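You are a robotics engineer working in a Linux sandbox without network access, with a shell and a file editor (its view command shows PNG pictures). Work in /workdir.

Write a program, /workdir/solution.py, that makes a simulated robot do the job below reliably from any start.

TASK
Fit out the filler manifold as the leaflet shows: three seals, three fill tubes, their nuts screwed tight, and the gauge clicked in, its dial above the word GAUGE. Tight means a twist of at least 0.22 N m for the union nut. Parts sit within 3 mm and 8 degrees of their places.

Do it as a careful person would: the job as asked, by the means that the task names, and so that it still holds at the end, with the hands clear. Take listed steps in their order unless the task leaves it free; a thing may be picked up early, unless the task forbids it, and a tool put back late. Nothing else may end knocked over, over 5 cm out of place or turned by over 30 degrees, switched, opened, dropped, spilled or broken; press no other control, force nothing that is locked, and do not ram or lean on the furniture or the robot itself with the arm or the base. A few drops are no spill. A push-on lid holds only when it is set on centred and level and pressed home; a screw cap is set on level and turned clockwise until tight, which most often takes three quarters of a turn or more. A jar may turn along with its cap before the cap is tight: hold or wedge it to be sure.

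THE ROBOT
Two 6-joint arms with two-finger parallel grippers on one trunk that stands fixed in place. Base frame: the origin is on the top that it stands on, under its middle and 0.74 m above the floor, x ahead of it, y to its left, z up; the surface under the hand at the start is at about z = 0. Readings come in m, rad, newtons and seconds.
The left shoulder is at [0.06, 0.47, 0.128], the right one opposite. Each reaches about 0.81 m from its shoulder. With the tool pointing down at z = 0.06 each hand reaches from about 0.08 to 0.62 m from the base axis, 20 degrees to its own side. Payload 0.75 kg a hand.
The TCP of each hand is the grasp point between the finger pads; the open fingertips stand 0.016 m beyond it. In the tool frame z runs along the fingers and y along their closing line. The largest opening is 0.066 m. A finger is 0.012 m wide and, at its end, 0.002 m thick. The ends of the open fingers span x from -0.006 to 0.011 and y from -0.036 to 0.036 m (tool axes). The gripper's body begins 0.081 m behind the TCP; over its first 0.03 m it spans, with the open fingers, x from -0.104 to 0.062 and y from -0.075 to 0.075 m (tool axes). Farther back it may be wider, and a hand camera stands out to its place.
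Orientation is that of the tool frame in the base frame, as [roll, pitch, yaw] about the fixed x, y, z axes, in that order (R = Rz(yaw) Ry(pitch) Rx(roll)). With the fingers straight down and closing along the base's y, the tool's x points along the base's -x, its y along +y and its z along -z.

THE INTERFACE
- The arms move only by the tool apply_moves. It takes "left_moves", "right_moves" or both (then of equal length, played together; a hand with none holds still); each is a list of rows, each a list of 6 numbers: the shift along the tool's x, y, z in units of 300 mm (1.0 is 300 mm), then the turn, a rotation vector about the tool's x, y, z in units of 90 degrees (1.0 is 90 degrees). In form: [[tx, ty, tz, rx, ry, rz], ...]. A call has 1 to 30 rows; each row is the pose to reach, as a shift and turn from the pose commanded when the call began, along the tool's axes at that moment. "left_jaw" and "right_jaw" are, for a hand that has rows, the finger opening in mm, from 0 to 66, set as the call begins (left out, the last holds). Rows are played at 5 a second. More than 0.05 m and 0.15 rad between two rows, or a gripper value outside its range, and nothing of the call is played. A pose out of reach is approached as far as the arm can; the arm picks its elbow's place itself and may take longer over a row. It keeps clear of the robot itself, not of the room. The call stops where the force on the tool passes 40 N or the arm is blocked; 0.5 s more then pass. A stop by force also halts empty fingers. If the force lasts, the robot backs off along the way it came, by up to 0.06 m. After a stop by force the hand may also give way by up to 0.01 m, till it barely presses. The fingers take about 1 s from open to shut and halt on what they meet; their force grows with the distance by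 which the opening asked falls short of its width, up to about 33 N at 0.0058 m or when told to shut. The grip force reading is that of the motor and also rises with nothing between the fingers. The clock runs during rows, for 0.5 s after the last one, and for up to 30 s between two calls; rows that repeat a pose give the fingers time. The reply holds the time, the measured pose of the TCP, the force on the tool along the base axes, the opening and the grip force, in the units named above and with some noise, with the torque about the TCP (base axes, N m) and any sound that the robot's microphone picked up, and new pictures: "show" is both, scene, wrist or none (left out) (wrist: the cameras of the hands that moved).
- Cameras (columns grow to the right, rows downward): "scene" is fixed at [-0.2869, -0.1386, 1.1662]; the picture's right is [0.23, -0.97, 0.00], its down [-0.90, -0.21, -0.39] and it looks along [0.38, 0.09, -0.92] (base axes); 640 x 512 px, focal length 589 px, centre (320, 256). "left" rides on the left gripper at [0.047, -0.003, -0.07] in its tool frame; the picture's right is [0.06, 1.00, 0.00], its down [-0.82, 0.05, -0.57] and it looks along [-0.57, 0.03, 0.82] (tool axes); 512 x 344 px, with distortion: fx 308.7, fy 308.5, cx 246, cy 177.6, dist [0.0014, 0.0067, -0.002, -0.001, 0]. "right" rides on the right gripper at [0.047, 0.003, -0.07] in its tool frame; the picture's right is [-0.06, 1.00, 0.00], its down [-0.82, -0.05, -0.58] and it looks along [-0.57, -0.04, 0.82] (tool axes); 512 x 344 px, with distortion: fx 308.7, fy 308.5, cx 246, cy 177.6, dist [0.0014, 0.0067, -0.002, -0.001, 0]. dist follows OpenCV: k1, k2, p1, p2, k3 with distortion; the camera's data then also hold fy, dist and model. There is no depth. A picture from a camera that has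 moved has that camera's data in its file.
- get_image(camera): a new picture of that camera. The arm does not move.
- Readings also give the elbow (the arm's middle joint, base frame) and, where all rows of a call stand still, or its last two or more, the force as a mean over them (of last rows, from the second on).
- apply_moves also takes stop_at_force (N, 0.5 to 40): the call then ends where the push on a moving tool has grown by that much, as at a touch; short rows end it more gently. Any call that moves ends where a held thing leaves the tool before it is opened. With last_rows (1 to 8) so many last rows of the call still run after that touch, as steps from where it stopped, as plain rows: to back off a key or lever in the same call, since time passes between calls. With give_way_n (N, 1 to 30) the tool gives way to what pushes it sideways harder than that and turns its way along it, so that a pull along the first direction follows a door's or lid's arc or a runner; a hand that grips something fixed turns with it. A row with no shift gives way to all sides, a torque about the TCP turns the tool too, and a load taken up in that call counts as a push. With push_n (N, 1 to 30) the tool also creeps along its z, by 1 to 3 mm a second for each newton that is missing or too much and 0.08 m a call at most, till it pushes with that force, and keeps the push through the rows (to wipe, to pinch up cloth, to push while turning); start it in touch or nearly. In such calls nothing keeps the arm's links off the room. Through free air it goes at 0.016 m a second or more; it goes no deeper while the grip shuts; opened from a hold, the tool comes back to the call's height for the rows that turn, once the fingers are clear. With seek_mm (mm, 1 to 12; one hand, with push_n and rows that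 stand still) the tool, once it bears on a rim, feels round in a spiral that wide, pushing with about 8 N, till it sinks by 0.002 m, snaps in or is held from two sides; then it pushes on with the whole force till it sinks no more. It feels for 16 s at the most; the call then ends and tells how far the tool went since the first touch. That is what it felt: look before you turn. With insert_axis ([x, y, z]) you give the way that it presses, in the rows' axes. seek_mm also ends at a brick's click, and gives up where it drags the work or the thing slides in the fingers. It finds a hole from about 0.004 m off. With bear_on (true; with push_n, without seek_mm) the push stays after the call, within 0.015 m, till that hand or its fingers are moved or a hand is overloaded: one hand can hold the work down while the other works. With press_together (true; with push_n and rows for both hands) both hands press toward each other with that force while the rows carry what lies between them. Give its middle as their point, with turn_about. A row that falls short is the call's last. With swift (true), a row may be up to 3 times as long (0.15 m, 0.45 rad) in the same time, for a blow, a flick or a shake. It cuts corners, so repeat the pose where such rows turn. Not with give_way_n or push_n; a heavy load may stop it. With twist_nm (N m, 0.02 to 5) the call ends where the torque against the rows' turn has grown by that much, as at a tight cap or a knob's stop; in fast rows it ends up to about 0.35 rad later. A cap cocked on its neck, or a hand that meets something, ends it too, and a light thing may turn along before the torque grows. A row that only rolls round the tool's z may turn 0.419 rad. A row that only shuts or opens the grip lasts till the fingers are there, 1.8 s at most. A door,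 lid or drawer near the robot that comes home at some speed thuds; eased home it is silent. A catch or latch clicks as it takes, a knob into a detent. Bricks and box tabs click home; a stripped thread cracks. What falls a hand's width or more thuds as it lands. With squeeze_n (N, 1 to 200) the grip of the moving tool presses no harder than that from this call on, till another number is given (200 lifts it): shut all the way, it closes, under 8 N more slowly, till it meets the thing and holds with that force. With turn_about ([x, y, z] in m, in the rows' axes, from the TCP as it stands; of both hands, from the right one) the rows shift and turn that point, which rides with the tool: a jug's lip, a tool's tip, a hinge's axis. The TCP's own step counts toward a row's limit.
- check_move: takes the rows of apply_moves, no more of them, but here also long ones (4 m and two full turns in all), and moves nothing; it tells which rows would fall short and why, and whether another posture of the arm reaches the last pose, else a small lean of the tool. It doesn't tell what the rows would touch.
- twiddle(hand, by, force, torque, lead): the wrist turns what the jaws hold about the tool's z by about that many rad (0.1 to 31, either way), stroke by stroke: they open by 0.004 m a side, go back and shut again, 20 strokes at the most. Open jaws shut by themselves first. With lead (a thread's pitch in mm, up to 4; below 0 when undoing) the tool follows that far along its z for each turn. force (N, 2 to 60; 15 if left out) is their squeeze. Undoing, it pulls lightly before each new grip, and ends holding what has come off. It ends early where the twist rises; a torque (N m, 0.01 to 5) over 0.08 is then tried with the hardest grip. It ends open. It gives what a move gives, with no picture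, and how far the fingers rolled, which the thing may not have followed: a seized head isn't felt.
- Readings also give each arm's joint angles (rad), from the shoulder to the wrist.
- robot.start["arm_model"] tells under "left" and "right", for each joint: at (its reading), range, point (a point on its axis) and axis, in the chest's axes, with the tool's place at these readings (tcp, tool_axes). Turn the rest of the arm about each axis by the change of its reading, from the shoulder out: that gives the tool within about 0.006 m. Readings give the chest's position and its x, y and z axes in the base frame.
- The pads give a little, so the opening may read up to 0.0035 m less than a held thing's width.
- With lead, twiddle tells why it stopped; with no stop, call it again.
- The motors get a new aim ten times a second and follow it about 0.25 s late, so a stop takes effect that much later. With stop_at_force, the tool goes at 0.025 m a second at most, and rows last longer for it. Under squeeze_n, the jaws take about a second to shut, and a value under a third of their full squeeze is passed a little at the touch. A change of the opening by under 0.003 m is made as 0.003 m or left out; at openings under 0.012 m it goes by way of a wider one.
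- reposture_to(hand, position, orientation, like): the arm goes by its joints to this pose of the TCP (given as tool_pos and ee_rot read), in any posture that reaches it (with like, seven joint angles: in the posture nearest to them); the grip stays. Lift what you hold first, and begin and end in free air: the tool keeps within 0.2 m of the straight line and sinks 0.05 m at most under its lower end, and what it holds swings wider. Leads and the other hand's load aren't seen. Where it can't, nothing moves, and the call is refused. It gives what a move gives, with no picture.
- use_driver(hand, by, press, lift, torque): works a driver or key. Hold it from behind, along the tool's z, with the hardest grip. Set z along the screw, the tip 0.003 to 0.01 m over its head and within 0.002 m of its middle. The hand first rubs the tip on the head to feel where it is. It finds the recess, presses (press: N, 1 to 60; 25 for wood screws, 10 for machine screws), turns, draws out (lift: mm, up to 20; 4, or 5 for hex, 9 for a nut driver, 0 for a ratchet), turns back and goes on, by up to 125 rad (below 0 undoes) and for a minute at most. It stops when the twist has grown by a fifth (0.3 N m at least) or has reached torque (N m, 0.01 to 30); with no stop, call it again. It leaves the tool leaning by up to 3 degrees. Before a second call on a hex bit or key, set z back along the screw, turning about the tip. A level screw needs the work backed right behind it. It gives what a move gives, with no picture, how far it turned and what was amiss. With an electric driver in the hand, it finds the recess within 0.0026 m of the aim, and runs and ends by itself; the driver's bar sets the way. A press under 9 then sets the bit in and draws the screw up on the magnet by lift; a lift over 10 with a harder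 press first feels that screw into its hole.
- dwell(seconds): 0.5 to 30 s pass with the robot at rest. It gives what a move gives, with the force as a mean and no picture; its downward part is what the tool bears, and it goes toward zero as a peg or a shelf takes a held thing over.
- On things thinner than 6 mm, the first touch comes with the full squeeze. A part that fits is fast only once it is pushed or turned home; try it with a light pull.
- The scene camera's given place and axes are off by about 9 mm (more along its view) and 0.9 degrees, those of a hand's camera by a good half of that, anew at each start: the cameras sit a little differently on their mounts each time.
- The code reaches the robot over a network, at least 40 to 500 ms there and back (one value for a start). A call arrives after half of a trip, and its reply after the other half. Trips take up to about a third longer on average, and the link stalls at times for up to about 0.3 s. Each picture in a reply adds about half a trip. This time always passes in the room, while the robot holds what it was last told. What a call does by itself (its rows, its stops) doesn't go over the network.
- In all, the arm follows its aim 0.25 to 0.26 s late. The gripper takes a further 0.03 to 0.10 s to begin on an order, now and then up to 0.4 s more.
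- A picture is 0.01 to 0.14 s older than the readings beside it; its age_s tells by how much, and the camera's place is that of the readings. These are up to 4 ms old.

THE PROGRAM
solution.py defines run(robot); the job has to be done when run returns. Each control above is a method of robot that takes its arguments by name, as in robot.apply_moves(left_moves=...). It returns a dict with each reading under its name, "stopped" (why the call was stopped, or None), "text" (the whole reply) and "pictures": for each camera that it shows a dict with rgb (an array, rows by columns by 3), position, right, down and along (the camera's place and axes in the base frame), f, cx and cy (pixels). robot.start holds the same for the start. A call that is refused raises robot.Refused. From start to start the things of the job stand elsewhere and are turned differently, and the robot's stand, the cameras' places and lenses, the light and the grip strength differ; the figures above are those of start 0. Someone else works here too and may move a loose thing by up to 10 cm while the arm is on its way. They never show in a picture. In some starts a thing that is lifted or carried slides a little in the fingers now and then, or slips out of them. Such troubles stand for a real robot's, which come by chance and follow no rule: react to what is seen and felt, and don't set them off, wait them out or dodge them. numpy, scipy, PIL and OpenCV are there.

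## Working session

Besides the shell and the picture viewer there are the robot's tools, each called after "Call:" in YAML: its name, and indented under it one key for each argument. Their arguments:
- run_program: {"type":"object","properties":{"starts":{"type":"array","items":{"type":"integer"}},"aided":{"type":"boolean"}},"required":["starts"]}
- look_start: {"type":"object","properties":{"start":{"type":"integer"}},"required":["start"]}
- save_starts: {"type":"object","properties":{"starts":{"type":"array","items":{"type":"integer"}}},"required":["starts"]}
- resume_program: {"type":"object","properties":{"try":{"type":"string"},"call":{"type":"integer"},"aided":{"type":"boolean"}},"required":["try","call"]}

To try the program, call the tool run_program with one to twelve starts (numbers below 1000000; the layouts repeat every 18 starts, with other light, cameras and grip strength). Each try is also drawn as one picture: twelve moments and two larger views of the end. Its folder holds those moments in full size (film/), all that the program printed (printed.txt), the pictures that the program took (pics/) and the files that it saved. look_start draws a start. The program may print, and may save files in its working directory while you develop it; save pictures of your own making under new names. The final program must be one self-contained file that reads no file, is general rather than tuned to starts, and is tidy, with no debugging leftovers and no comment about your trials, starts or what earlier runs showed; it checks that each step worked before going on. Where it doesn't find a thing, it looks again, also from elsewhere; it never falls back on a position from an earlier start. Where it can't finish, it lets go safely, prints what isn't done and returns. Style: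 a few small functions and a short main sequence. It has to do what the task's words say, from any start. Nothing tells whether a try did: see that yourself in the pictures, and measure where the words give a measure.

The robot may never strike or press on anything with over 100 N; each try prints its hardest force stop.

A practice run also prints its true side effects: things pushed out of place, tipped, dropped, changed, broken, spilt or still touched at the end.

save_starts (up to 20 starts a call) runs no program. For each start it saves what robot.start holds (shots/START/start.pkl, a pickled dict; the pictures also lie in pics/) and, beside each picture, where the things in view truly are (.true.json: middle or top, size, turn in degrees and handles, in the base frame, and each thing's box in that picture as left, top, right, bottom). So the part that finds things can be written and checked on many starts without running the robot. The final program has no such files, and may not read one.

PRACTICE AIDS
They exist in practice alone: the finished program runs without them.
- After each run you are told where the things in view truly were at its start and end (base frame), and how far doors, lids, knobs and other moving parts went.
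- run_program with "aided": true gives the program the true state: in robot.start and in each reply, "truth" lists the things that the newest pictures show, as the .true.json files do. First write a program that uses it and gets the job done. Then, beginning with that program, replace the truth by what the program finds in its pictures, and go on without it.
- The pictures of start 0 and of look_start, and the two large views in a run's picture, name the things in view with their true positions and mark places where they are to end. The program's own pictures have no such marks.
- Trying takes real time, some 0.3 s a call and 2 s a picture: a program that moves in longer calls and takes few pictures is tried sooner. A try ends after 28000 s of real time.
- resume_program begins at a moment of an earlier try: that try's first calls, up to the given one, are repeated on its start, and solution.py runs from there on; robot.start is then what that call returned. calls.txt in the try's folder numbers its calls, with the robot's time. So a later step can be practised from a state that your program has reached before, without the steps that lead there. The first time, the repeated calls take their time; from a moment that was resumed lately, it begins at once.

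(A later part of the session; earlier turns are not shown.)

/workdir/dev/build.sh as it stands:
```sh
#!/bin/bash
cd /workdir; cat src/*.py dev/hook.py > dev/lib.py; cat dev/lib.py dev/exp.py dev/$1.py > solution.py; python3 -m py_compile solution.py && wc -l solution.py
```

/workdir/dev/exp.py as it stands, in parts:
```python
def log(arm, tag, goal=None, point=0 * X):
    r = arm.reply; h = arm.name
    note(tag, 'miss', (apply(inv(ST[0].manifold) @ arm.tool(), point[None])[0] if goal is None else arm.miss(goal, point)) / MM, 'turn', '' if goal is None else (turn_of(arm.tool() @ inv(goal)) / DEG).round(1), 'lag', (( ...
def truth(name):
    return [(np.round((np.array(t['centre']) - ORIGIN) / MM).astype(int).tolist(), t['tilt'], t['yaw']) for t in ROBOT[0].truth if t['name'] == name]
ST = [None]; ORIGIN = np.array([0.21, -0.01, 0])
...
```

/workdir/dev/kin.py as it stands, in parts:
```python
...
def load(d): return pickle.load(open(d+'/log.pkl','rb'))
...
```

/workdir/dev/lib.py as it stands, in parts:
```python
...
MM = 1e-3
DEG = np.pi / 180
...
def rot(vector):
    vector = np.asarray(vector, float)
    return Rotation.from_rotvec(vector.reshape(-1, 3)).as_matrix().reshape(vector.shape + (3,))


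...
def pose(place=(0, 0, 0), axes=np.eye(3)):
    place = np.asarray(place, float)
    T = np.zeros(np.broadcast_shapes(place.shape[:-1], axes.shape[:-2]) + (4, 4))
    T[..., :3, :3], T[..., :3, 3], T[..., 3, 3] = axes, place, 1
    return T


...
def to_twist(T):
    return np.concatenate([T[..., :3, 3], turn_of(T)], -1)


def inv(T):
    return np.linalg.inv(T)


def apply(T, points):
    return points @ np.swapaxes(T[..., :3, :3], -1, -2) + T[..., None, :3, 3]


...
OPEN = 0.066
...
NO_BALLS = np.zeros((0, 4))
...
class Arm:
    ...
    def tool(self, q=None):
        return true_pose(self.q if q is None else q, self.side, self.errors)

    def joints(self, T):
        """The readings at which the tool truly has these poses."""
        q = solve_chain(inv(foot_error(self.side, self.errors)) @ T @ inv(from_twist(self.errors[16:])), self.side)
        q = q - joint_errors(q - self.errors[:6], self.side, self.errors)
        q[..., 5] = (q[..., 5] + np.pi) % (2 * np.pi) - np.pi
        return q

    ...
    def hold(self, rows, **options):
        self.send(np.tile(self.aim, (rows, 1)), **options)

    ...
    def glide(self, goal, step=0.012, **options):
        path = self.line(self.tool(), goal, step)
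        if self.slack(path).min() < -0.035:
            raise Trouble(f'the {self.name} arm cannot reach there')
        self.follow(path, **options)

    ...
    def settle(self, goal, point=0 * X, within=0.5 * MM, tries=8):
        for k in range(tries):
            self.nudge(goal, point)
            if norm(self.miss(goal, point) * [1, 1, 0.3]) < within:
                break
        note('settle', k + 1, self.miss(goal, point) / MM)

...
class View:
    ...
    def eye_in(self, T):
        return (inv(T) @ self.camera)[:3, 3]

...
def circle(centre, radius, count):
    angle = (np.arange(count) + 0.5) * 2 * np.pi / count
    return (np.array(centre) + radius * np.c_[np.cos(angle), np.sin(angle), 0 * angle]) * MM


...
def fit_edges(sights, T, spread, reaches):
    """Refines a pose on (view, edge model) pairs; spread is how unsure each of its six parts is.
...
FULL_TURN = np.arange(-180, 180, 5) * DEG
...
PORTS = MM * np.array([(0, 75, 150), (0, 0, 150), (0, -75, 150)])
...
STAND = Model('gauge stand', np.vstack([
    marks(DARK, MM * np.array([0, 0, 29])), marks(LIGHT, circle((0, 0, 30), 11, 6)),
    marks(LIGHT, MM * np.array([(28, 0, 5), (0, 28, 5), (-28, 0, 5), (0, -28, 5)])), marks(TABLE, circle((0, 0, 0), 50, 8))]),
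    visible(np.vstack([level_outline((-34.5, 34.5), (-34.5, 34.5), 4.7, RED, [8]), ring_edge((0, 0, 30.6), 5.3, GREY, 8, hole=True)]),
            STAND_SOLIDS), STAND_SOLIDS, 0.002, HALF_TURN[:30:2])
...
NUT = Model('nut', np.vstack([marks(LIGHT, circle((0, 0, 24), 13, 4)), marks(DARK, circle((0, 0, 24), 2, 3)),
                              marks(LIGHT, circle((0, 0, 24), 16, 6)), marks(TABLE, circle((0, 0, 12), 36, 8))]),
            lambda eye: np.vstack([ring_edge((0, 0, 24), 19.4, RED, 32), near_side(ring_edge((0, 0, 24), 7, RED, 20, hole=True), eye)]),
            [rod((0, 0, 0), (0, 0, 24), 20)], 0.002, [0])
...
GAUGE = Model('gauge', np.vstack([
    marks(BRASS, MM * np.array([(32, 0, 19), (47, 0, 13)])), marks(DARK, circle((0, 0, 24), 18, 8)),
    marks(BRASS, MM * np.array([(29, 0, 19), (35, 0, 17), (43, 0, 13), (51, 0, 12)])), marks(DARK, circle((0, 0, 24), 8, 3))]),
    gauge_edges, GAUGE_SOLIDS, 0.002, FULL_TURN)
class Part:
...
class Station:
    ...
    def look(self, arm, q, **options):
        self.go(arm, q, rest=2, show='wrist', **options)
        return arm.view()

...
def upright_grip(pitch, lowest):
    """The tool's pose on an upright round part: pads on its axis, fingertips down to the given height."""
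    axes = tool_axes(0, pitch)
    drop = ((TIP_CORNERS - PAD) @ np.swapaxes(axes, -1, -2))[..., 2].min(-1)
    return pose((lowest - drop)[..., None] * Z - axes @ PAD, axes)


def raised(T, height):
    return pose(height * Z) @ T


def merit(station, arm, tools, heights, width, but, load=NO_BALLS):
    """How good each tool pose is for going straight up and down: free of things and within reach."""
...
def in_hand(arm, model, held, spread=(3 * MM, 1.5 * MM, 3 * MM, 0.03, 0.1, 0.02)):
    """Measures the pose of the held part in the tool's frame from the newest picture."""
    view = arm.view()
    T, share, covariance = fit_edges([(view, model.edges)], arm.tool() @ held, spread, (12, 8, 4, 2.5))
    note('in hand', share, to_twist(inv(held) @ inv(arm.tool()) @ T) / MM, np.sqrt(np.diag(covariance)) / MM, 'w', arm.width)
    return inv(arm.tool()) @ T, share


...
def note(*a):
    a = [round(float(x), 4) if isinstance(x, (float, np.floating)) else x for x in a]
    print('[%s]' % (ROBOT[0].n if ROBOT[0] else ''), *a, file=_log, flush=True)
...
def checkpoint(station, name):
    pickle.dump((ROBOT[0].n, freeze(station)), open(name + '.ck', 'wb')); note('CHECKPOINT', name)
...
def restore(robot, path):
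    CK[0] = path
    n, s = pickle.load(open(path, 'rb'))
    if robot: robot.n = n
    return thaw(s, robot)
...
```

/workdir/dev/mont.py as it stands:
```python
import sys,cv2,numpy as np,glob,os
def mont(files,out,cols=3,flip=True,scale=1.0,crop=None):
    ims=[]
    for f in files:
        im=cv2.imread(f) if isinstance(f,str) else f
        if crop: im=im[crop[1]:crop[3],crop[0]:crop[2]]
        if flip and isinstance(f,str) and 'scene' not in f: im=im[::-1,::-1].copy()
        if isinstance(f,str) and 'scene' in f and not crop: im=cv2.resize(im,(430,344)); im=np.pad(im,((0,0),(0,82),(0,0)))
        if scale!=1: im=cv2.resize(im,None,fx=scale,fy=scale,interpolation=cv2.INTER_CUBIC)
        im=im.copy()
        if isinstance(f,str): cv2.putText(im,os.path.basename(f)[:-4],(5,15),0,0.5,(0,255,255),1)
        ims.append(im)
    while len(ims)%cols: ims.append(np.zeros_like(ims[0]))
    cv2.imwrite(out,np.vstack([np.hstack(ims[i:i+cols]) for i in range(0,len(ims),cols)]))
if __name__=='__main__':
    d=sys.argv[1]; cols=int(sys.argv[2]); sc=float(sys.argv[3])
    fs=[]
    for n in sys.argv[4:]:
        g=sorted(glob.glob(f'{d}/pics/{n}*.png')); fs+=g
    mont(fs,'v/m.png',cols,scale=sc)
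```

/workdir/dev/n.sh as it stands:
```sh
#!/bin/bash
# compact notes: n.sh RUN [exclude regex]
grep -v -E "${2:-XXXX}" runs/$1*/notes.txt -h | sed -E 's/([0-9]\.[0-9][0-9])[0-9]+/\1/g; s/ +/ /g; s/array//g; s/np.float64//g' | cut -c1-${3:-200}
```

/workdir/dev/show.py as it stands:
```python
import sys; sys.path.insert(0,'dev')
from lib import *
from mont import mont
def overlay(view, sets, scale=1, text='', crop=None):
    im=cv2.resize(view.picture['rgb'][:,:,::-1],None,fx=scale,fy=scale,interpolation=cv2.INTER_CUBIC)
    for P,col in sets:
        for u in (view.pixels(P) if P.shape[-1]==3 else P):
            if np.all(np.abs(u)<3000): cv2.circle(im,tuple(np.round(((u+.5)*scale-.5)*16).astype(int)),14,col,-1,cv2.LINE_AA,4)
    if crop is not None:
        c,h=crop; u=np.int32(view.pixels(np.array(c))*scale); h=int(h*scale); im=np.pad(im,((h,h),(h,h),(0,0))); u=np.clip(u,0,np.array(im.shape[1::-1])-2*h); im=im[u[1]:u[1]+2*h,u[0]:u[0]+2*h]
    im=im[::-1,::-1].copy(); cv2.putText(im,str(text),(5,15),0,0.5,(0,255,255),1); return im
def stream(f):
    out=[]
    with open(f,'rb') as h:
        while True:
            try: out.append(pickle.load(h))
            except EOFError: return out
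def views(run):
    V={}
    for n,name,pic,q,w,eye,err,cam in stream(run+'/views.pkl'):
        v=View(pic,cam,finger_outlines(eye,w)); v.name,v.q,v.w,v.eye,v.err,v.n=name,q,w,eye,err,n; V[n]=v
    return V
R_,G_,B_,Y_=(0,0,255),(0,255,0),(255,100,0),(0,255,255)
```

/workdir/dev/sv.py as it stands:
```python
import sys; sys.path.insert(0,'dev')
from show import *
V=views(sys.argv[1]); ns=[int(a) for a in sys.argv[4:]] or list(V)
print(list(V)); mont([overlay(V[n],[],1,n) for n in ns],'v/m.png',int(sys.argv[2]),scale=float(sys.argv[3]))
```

Call:
resume_program:
  try: "021_start0"
  call: 331
  aided: true

```text
start 0: the program ran to its end; ended at 783 s after 57 calls; force stops 0; side effects: fill nut is still touched; picture: runs/022_start0/film.png
truly, at the start (base frame, m): tube seal middle [0.374, -0.033, 0.005], turned 160.0 degrees; fill tube middle [0.135, 0.26, 0.089], turned -90.0 degrees; tube seal middle [0.085, -0.097, 0.005], turned 148.0 degrees; fill tube middle [0.2, 0.26, 0.089], turned -90.0 degrees; tube seal middle [0.102, -0.197, 0.005], turned 59.0 degrees; fill tube middle [0.265, 0.26, 0.089], turned -90.0 degrees; union nut middle [0.091, -0.31, 0.012], turned -39.0 degrees; union nut middle [0.201, -0.285, 0.012], turned -139.0 degrees; union nut middle [0.015, -0.246, 0.012], turned 47.0 degrees; pressure gauge middle [0.275, -0.48, 0.012], turned 135.0 degrees; leaflet middle [0.462, -0.394, 0.133], turned -89.0 degrees
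truly, at the end (base frame, m): fill tube middle [0.21, 0.064, 0.106], turned -96.0 degrees; fill tube middle [0.21, -0.01, 0.106], turned -110.0 degrees; fill tube middle [0.21, -0.086, 0.105], turned -85.0 degrees; union nut middle [0.21, -0.085, 0.155], turned -130.0 degrees; union nut middle [0.201, -0.285, 0.012], turned -139.0 degrees; union nut middle [0.015, -0.246, 0.012], turned 47.0 degrees; pressure gauge middle [0.275, -0.48, 0.012], turned 135.0 degrees; leaflet middle [0.462, -0.394, 0.133], turned -89.0 degrees
```

```bash
cd /workdir && dev/n.sh 022 XXX 400 | sed -E 's/\(\[[-0-9, ]*, 12\], 0, [-0-9.]*\),? ?//g; s/^\[[0-9]*\] turn //; s/ z .*//' | tr '\n' ';'
```

```text
[334] back q6 -2.80 lag6 -11.17 T 0.0;[335] shut q6 -2.80 lag6 -10.93 T -0.04;q6 -2.66 lag6 -0.78 T 0.07;q6 -2.51 lag6 -4.62 T 0.03;q6 -2.36 lag6 -0.88 T 0.01;q6 -2.21 lag6 2.95 T 0.09;q6 -2.06 lag6 1.10 T 0.05;q6 -1.91 lag6 0.62 T 0.05;q6 -1.77 lag6 4.03 T 0.04;q6 -1.61 lag6 0.48 T 0.03;q6 -1.47 lag6 6.50 T 0.05;q6 -1.31 lag6 0.29 T 0.02;q6 -1.16 lag6 2.45 T 0.05;q6 -1.01 lag6 0.56 T 0.03;q6 -0.87 lag6 5.69 T 0.05;q6 -0.71 lag6 0.40 T 0.02;q6 -0.56 lag6 0.73 T 0.07;q6 -0.41 lag6 -1.12 T 0.04;q6 -0.26 lag6 -4.57 T 0.03;q6 -0.11 lag6 -0.46 T 0.07;q6 0.03 lag6 0.68 T 0.04;q6 0.18 lag6 1.55 T 0.04;q6 0.33 lag6 0.17 T 0.05;q6 0.47 lag6 4.77 T 0.06;q6 0.63 lag6 0.42 T 0.05;q6 0.77 lag6 3.31 T 0.01;q6 0.93 lag6 -1.82 T 0.02;q6 1.08 lag6 1.39 T 0.05;q6 1.22 lag6 5.62 T 0.08;q6 1.37 lag6 3.14 T 0.04;q6 1.53 lag6 0.15 T 0.02;q6 1.68 lag6 0.02 T 0.06;q6 1.83 lag6 0.45 T 0.06;q6 1.97 lag6 6.80 T 0.05;q6 2.12 lag6 11.30 T 0.11;q6 2.24 lag6 42.03 T 0.34;q6 2.28 lag6 41.50 T 0.42;q6 2.32 lag6 38.93 T 0.43;q6 2.37 lag6 27.82 T 0.32;q6 2.41 lag6 23.93 T 0.28;q6 2.46 lag6 15.95 T 0.24;q6 2.48 lag6 34.83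 T 0.34;q6 2.52 lag6 40.68 T 0.42;q6 2.54 lag6 55.20 T 0.59;q6 2.58 lag6 58.65 T 0.59;q6 2.61 lag6 67.95 T 0.76;q6 2.64 lag6 80.19 T 0.79;q6 2.68 lag6 74.43 T 0.76;q6 2.72 lag6 80.68 T 0.78;q6 2.76 lag6 79.01 T 0.79;q6 2.80 lag6 75.93 T 0.75;q6 2.85 lag6 72.51 T 0.75;q6 2.88 lag6 78.76 T 0.78;q6 2.93 lag6 72.03 T 0.73;[388] [([0, -75, 155], 0, -130.0), ];[388] real 135.26 cpu 0.80;
```

```bash
cd /workdir && cat > dev/x7.py <<'EOF'
GAUGE_TIP = MM * np.array([54, 0, 12])
def stood(tip, back):
    return pose(tip, rot(np.multiply.outer(back, Z)) @ rot(Y * np.pi / 2)) @ pose(-GAUGE_TIP)
@harness
def run(robot):
    global PAD
    ST[0] = st = restore(robot, '../020_start0/nut2.ck')
    note([a.errors / MM for a in st.arms])
    part = [p for p in st.parts if p.model is GAUGE][0]; arm = st.right
    note('gauge', to_twist(part.pose) / MM, 'stand', to_twist(st.stand) / MM)
    hole = apply(st.stand, MM * np.array([[0, 0, 30.6]]))[0]
    PAD = MM * np.array([2, 0, 5])
    best = (-np.inf,)
    for pitch in (10, 17, 24, 30, 36):
        grip = upright_grip(pitch * DEG, 4 * MM)
        first = merit(st, arm, (part.pose @ grip)[None], (0, 0.02, 0.05), OPEN, part)[0]
        puts = stood(hole - 0.015 * Z, FULL_TURN) @ grip
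        second = merit(st, arm, puts, (0, 0.02, 0.04), OPEN, part)
        note(pitch, first, second.max(), FULL_TURN[np.argmax(second)] / DEG, np.isfinite(second).sum())
        if first + second.max() + pitch / 60 > best[0]: best = (first + second.max() + pitch / 60, grip, FULL_TURN[np.argmax(second)])
    _, grip, back = best
    for h in (0.06, 0.03):
        view = st.look(arm, arm.joints(raised(part.pose @ grip, h)), jaw=OPEN)
        T, share, cov = fit_edges([(view, GAUGE.edges)], part.pose, [4 * MM, 4 * MM, 1.5 * MM, 0.01, 0.08, 0.1], (14, 8, 4, 2.5))
        note('refit', share, to_twist(inv(part.pose) @ T) / MM, np.sqrt(np.diag(cov)) / MM); part.pose = T
    take = part.pose @ grip
    arm.glide(raised(take, 0.012)); arm.settle(take, within=0.7 * MM)
    arm.hold(8, jaw=0, squeeze_n=200); log(arm, 'shut', take)
    held = inv(arm.tool()) @ part.pose
    arm.glide(raised(take, 0.05), rest=2, show='wrist'); log(arm, 'lift', raised(take, 0.05)); note(truth('pressure gauge'))
    held, _ = in_hand(arm, GAUGE, held, [2 * MM, 2 * MM, 1.5 * MM, 0.01, 0.03, 0.1])
    st.parts.remove(part)
    balls = MM * np.array([(0, 0, 12, 27), (32, 0, 12, 10), (48, 0, 12, 6)]); arm.load = np.c_[apply(held, balls[:, :3]), balls[:, 3]]
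    goal = stood(hole - 0.015 * Z, back); put = goal @ inv(held); p = apply(held, GAUGE_TIP[None])[0]
    st.fixtures = st.fixtures
    st.look(arm, arm.joints(raised(put, 0.04))); log(arm, 'over', raised(put, 0.04), p); note(truth('pressure gauge'), 'want', (apply(arm.tool() @ held, MM * np.array([[14.5, 0, 12]]))[0] - ORIGIN) / MM)
    in_hand(arm, GAUGE, held, [2 * MM, 2 * MM, 1.5 * MM, 0.01, 0.03, 0.1])
    arm.glide(raised(put, 0.025)); arm.settle(raised(put, 0.019), p, within=0.7 * MM)
    for h in (0.012, 0.005, 0, -0.003):
        arm.glide(raised(put, h), step=0.005, push=0.5, show='wrist'); arm.view(); log(arm, 'down', raised(put, h), p); note(truth('pressure gauge'))
    checkpoint(st, 'standing')
    arm.hold(6, jaw=OPEN, show='wrist'); arm.view(); arm.load = NO_BALLS; note(truth('pressure gauge'))
    arm.glide(raised(arm.tool() @ pose(-0.03 * Z), 0.02), rest=2, show='wrist'); arm.view(); note(truth('pressure gauge'))
    st.parts.append(Part(GAUGE, goal)); st.back = back
    checkpoint(st, 'stood')
EOF
dev/build.sh x7
```

```text
1211 solution.py
```

Call:
resume_program:
  try: "020_start0"
  call: 275
  aided: true

```text
start 0: the program ran to its end; ended at 626 s after 20 calls; force stops 0; side effects: none; picture: runs/023_start0/film.png
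truly, at the start (base frame, m): tube seal middle [0.374, -0.033, 0.005], turned 160.0 degrees; fill tube middle [0.135, 0.26, 0.089], turned -90.0 degrees; tube seal middle [0.085, -0.097, 0.005], turned 148.0 degrees; fill tube middle [0.2, 0.26, 0.089], turned -90.0 degrees; tube seal middle [0.102, -0.197, 0.005], turned 59.0 degrees; fill tube middle [0.265, 0.26, 0.089], turned -90.0 degrees; union nut middle [0.091, -0.31, 0.012], turned -39.0 degrees; union nut middle [0.201, -0.285, 0.012], turned -139.0 degrees; union nut middle [0.015, -0.246, 0.012], turned 47.0 degrees; pressure gauge middle [0.275, -0.48, 0.012], turned 135.0 degrees; leaflet middle [0.462, -0.394, 0.133], turned -89.0 degrees
truly, at the end (base frame, m): tube seal middle [0.21, 0.065, 0.153], turned 174.0 degrees; fill tube middle [0.21, 0.064, 0.106], turned -96.0 degrees; tube seal middle [0.21, -0.009, 0.153], turned 151.0 degrees; fill tube middle [0.21, -0.01, 0.106], turned -110.0 degrees; fill tube middle [0.21, -0.086, 0.106], turned -80.0 degrees; union nut middle [0.21, -0.085, 0.161], turned -50.0 degrees; union nut middle [0.201, -0.285, 0.012], turned -139.0 degrees; union nut middle [0.015, -0.246, 0.012], turned 47.0 degrees; pressure gauge middle [0.223, -0.358, 0.019], turned 109.0 degrees; leaflet middle [0.462, -0.394, 0.133], turned -89.0 degrees
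nd
    raise Trouble(f"the {self.name} arm was held up: {self.reply['stopped'] or 'out of reach'}")
<run_path>.Trouble: the right arm was held up: out of reach
```

```bash
cd /workdir && dev/n.sh 023 XXX 300; python3 dev/sv.py runs/023_start0 3 0.8
```

```text
[275] [([-10.73, 7.30, -2.51, 13.45 , -17.69, 29.74, 0.13 , -0.00, 1.40, -0.64, 0.33, -0.46 , 0.38, -3.28, -5.54, 0. , 0.21, 0.14, 0.26, 0.25, 2.89,
 -0.29]), ([ 11.03, -0.76, 16.02, -15.00, -57.11, -7.99, -0.02, -4.12, 3.93 , 3.05, -0.33, 0.46 , 0.46, 0.45, -0.68, -0. , -0.01, 0.10, 0.83, -2.59, 2.11,
 -0.08 ])]
[275] gauge [ 295.19 -470.14 0.70 -11.96 26.58 -2324.79] stand [ 279.00 -389.17 -0.24 -0. -0.00 -1565.36]
[275] 10 0.0 -0.09 -65.0 14
[275] 17 0.0 -0.00 -65.0 29
[275] 24 -inf 0.0 -110.0 35
[275] 30 -inf 0.0 -110.0 42
[275] 36 -inf 0.0 -110.0 49
[276] refit 0.75 [ -0.86 -0.57 -1.72 2.65 0.97 -21.63] [ 0.24 0.18 0.35 9.40 14.21 2.65]
[277] refit 0.79 [ 0.49 -0.40 0.19 4.42 -7.62 -6.11] [ 0.17 0.15 0.23 8.69 10.82 2.81]
[284] settle 6 [0.30 0.05 0.53]
[285] shut miss [0.51 0.06 0.54] turn [-0.1 0.7 -0.4] lag [-3. -9. -5. -1. -0. -0.] F [-0.3, 0.68, 0.04] w 0.04 33.2 t 605.1
[286] lift miss [0.67 0.92 1.09 ] turn [ 0.1 -0.2 0.1] lag [ 1. -18. -14. 1. 3. -2.] F [0.27, -0.68, -8.18] w 0.04 33.5 t 607.3
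[286] [([65, -470, 62], 89, 136.0)]
[286] in hand 0.90 [-0.78 0.34 -0.40 3.05 45.23 5.86] [ 0.26 0.14 0.14 8.47 16.20 2.99] w 0.04
[288] over miss [ 1.16 -2.57 -2.07] turn [-0.3 -0.2 -0.2] lag [ 1. -3. -12. 10. 8. -1.] F [-6.46, 2.26, 0.38] w 0.04 32.4 t 614.1
[288] [([63, -384, 92], 3, -156.0)] want [ 70.00 -381.51 92.77]
[288] in hand 0.85 [-0.16 -0.02 -0.25 1.58 19.53 5.10] [ 0.20 0.15 0.13 8.78 13.56 2.81] w 0.04
[290] settle 1 [-0.27 0.12 -0.28]
[291] down miss [0.26 0.30 3.36 ] turn [ 0.6 0.1 -0.3] lag [ 5. 3. -1. -9. -16. -4.] F [-3.8, -0.8, 14.4] w 0.04 32.5 t 618.1
[291] [([62, -383, 69], 2, -156.0)]
[292] down miss [-1.46 3.56 9.69] turn [ 1.4 1.1 -0.1] lag [ 0. 10. 5. -17. -41. -20.] F [-3.1, -2.5, 28.6] w 0.04 32.8 t 619.9
[292] [([61, -381, 69], 5, -156.0)]
[293] down miss [ 0.65 7.77 12.55] turn [ 2.3 -0. -0. ] lag [-11. 16. 4. -32. -44. -2.] F [1.3, 0.1, 31.2] w 0.04 32.2 t 621.6
[293] [([62, -378, 69], 8, -156.0)]
[294] down miss [ 3.25 9.76 13.81] turn [ 3. -0.9 -0. ] lag [-13. 16. -3. -41. -46. 12.] F [-5.0, 5.3, 31.6] w 0.04 31.8 t 623.5
[294] [([64, -377, 69], 9, -156.0)]
[294] CHECKPOINT standing
[295] Traceback (most recent call last):
 File "solution.py", line 1124, in run
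 try: main(robot)
 ~~~~^^^^^^^
 File "solution.py", line 1208, in run
 arm.hold(6, jaw=OPEN, show='wrist'); arm.view(); arm.load = NO_BALLS; note(truth('pressure gauge'))
 ~~~~~~~~^^^^^^^^^^^^^^^^^^^^^^^^^^^
 File "solution.py", line 309, in hold
 self.send(np.tile(self.aim, (rows, 1)), **options)
 ~~~~~~~~~^^^^^^^^^^^^^^^^^^^^^^^^^^^^^^^^^^^^^^^^^
 File "solution.py", line 281, in send
 raise Trouble(f"the {self.name} arm was held up: {self.reply['stopped'] or 'out of reach'}")
<run_path>.Trouble: the right arm was held up: out of reach

[295] real 57.85 cpu 1.24
[276, 277, 286, 288, 291, 292, 293, 294]
```

```bash
cd /workdir && python3 - <<'EOF'
import sys; sys.path.insert(0,'dev')
from show import *
st=restore(None,'runs/023_start0/standing.ck')
print(to_twist(st.manifold)/MM, to_twist(inv(st.manifold)@st.stand)/MM)
for p in ([70,-381.5,92.8],): print(apply(inv(st.manifold),(np.array([p])*MM+[0.21,-0.01,0]))/MM)
print(st.right.q)
V=views('runs/023_start0'); ims=[]
for n in (276,277,286,288,291,294):
    v=V[n]; ims.append(overlay(v,[(apply(st.stand,STAND.edges(v.eye_in(st.stand))[:,:3]),R_)],1,n))
mont(ims,'v/m.png',3,scale=1)
EOF
```

```text
[217.284 -10.015   0.      0.      0.      5.084] [   59.792  -379.468    -0.244    -0.       -0.001 -1570.445]
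[[  60.775 -381.799   92.8  ]]
[-0.306  0.327  2.215  0.809  1.732 -2.728]
```

View /workdir/v/m.png

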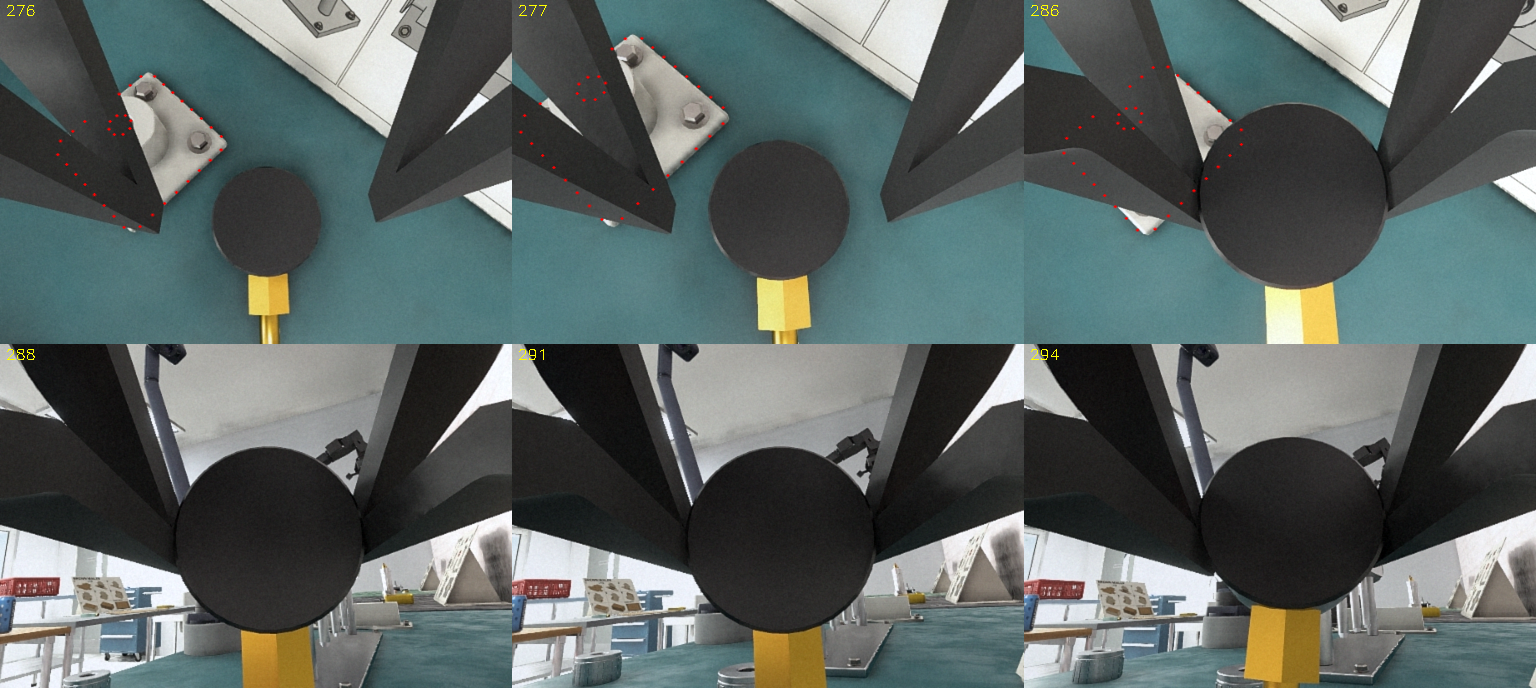

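```bash
cd /workdir && python3 - <<'EOF'
import sys; sys.path.insert(0,'dev')
from show import *
for c in stream('runs/023_start0/calls.pkl')[-1:]: print(c[0],c[2],c[3]['text'])
import json
for s in range(18):
    out=[]
    for cam in ('scene','right'):
        for t in json.load(open(f'shots/{s}/pics/000_{cam}.true.json')):
            if t['name']=='pressure gauge': out=[t['centre'],t['yaw'],t['tilt']]
    print(s,out,end='; ')
EOF
```

```text
295 {'right_moves': [[-9.251858538542972e-17, 4.625929269271486e-17, 0.0, 2.3616475064895983e-17, 1.2768158695922053e-17, 9.315488087874174e-18], [-9.251858538542972e-17, 4.625929269271486e-17, 0.0, 2.3616475064895983e-17, 1.2768158695922053e-17, 9.315488087874174e-18], [-9.251858538542972e-17, 4.625929269271486e-17, 0.0, 2.3616475064895983e-17, 1.2768158695922053e-17, 9.315488087874174e-18], [-9.251858538542972e-17, 4.625929269271486e-17, 0.0, 2.3616475064895983e-17, 1.2768158695922053e-17, 9.315488087874174e-18], [-9.251858538542972e-17, 4.625929269271486e-17, 0.0, 2.3616475064895983e-17, 1.2768158695922053e-17, 9.315488087874174e-18], [-9.251858538542972e-17, 4.625929269271486e-17, 0.0, 2.3616475064895983e-17, 1.2768158695922053e-17, 9.315488087874174e-18]], 'show': 'wrist', 'right_jaw': 66.0} t: 625.4
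left_tool_pos: [0.2627, 0.4707, 0.3393]
left_ee_rot: [3.121, 0.082, 3.103]
left_ft_force: [0.2, -0.6, -0.6]
left_mean force: [0.6, -0.12, 0.28]
left_wrist_torque: [-0.01, -0.01, 0.0]
left_grip_width: 0.0276
left_grip_force: 0.0
left_joint angles: [0.016, -0.492, 0.0, 1.66, -0.021, 1.894, -0.03]
left_elbow: [-0.029, 0.471, 0.4211]
right_tool_pos: [0.2858, -0.3915, 0.0948]
right_ee_rot: [-3.095, 1.316, -1.089]
right_ft_force: [-0.9, 0.5, 1.1]
right_mean force: [-0.23, -0.14, 1.27]
right_wrist_torque: [0.1, 0.03, 0.01]
right_grip_width: 0.066
right_grip_force: 0.1
right_joint angles: [-0.305, 0.328, 0.0, 2.215, 0.81, 1.731, -2.719]
right_elbow: [0.206, -0.5159, 0.3929]
right hand out of reach, approached as far as the arm can: row 1 (row 1: the arm can't take that pose from this posture; short by 0.0 m and 0.052 rad)
right joints allow a turn about the tool's z of: [5.76, -0.349]
chest position: [-0.0001, 0.0, 0.1281]
chest axes: [[1.0, 0.0, 0.0], [0.0, 1.0, 0.0], [0.0, 0.0, 1.0]]Traceback (most recent call last):
  File "<stdin>", line 9, in <module>
TypeError: string indices must be integers, not 'str'
```

```bash
cd /workdir && cat > dev/t15.py <<'EOF'
import sys; sys.path.insert(0,'dev')
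from show import *
V=views('runs/019_start0'); st=restore(None,'runs/019_start0/tube0.ck')
ims=[]
def pts(T): return [(apply(T,circle((0,0,165),4,16)),Y_),(apply(T,circle((0,0,164),6,24)),G_),(apply(T,circle((0,0,139),12,36)),R_),(apply(T,circle((0,0,139),6,16)),B_)]
for n,k in ((197,2),(198,2),(227,1),(228,1),(250,0),(251,0)):
    v=V[n]; T=st.manifold@pose(PORTS[k]-0.1265*Z)
    ims.append(overlay(v,pts(T),3.5,n,(T[:3,3]+0.15*Z,62)))
mont(ims,'v/m.png',3,scale=1)
EOF
python3 dev/t15.py
```

```text
(no output)
```

View /workdir/v/m.png

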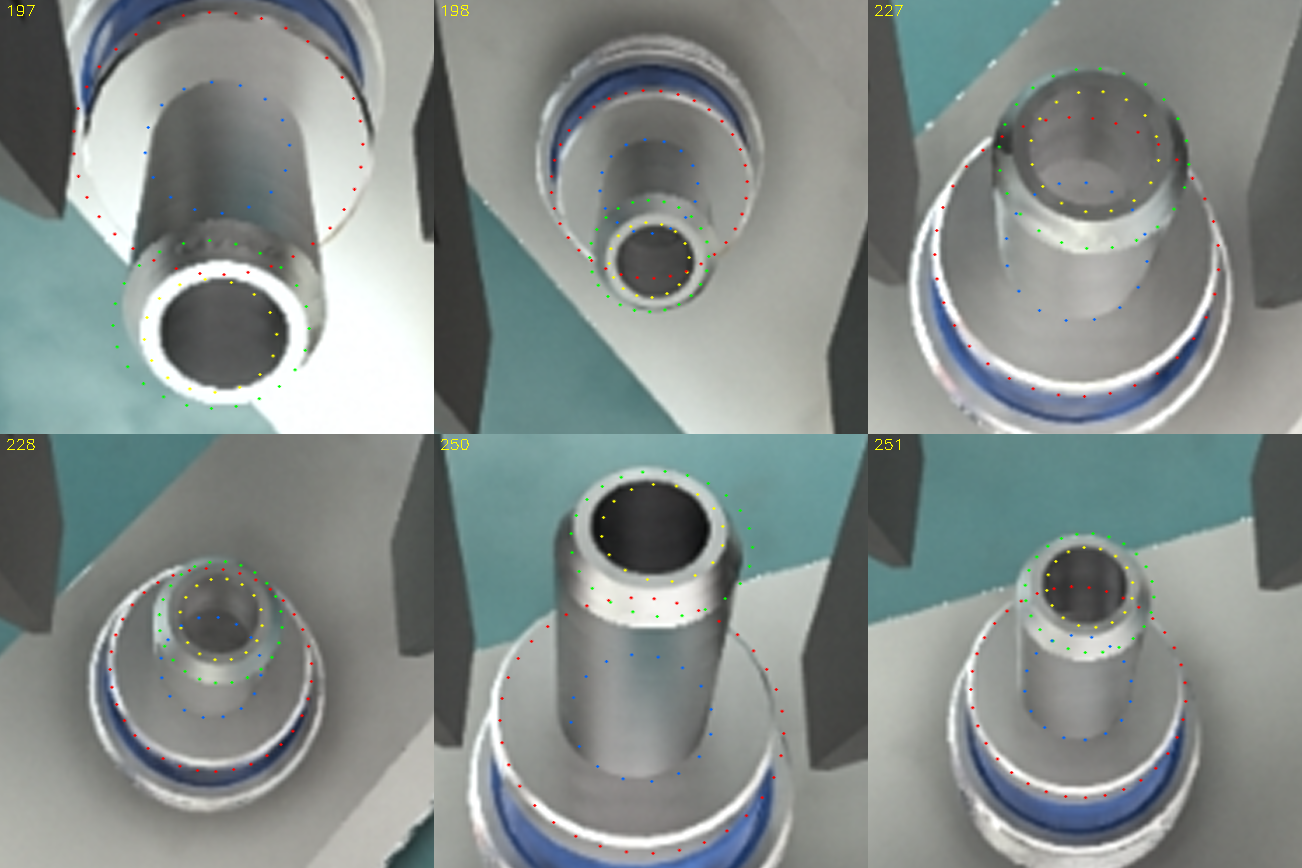

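```bash
cd /workdir && cat > dev/t15.py <<'EOF'
import sys; sys.path.insert(0,'dev')
from show import *
V=views('runs/020_start0'); st=restore(None,'runs/020_start0/nut2.ck'); print(list(V))
ims=[]
def pts(T): return [(apply(T,circle((0,0,24),7,16)),Y_),(apply(T,circle((0,0,24),19.4,40)),G_),(apply(T,circle((0,0,0),20,36)),R_)]
for n in (254,261,262,274,275,284):
    v=V[n]; T=st.manifold@pose(PORTS[2]-(0.001 if n<280 else 0.005)*Z)
    if n==254: T=[p for p in restore(None,'runs/019_start0/tube0.ck').parts if p.model is NUT and p.pose[1,3]<-0.3][0].pose; T0=T
    if n in (261,262): T=v.camera@inv(v.eye)@inv(upright_grip(0,0.005))@pose((-0.002,0,0))
    if n<270: T=fit_edges([(v,NUT.edges)],T,[.003]*3+[.01,.01,.01],(12,8,4,2.5))[0]
    ims.append(overlay(v,pts(T),2.2,n,(T[:3,3]+0.015*Z,100)))
mont(ims,'v/m.png',3,scale=1)
EOF
python3 dev/t15.py
```

```text
[254, 261, 262, 268, 269, 270, 271, 272, 274, 275, 280, 282, 284]
```

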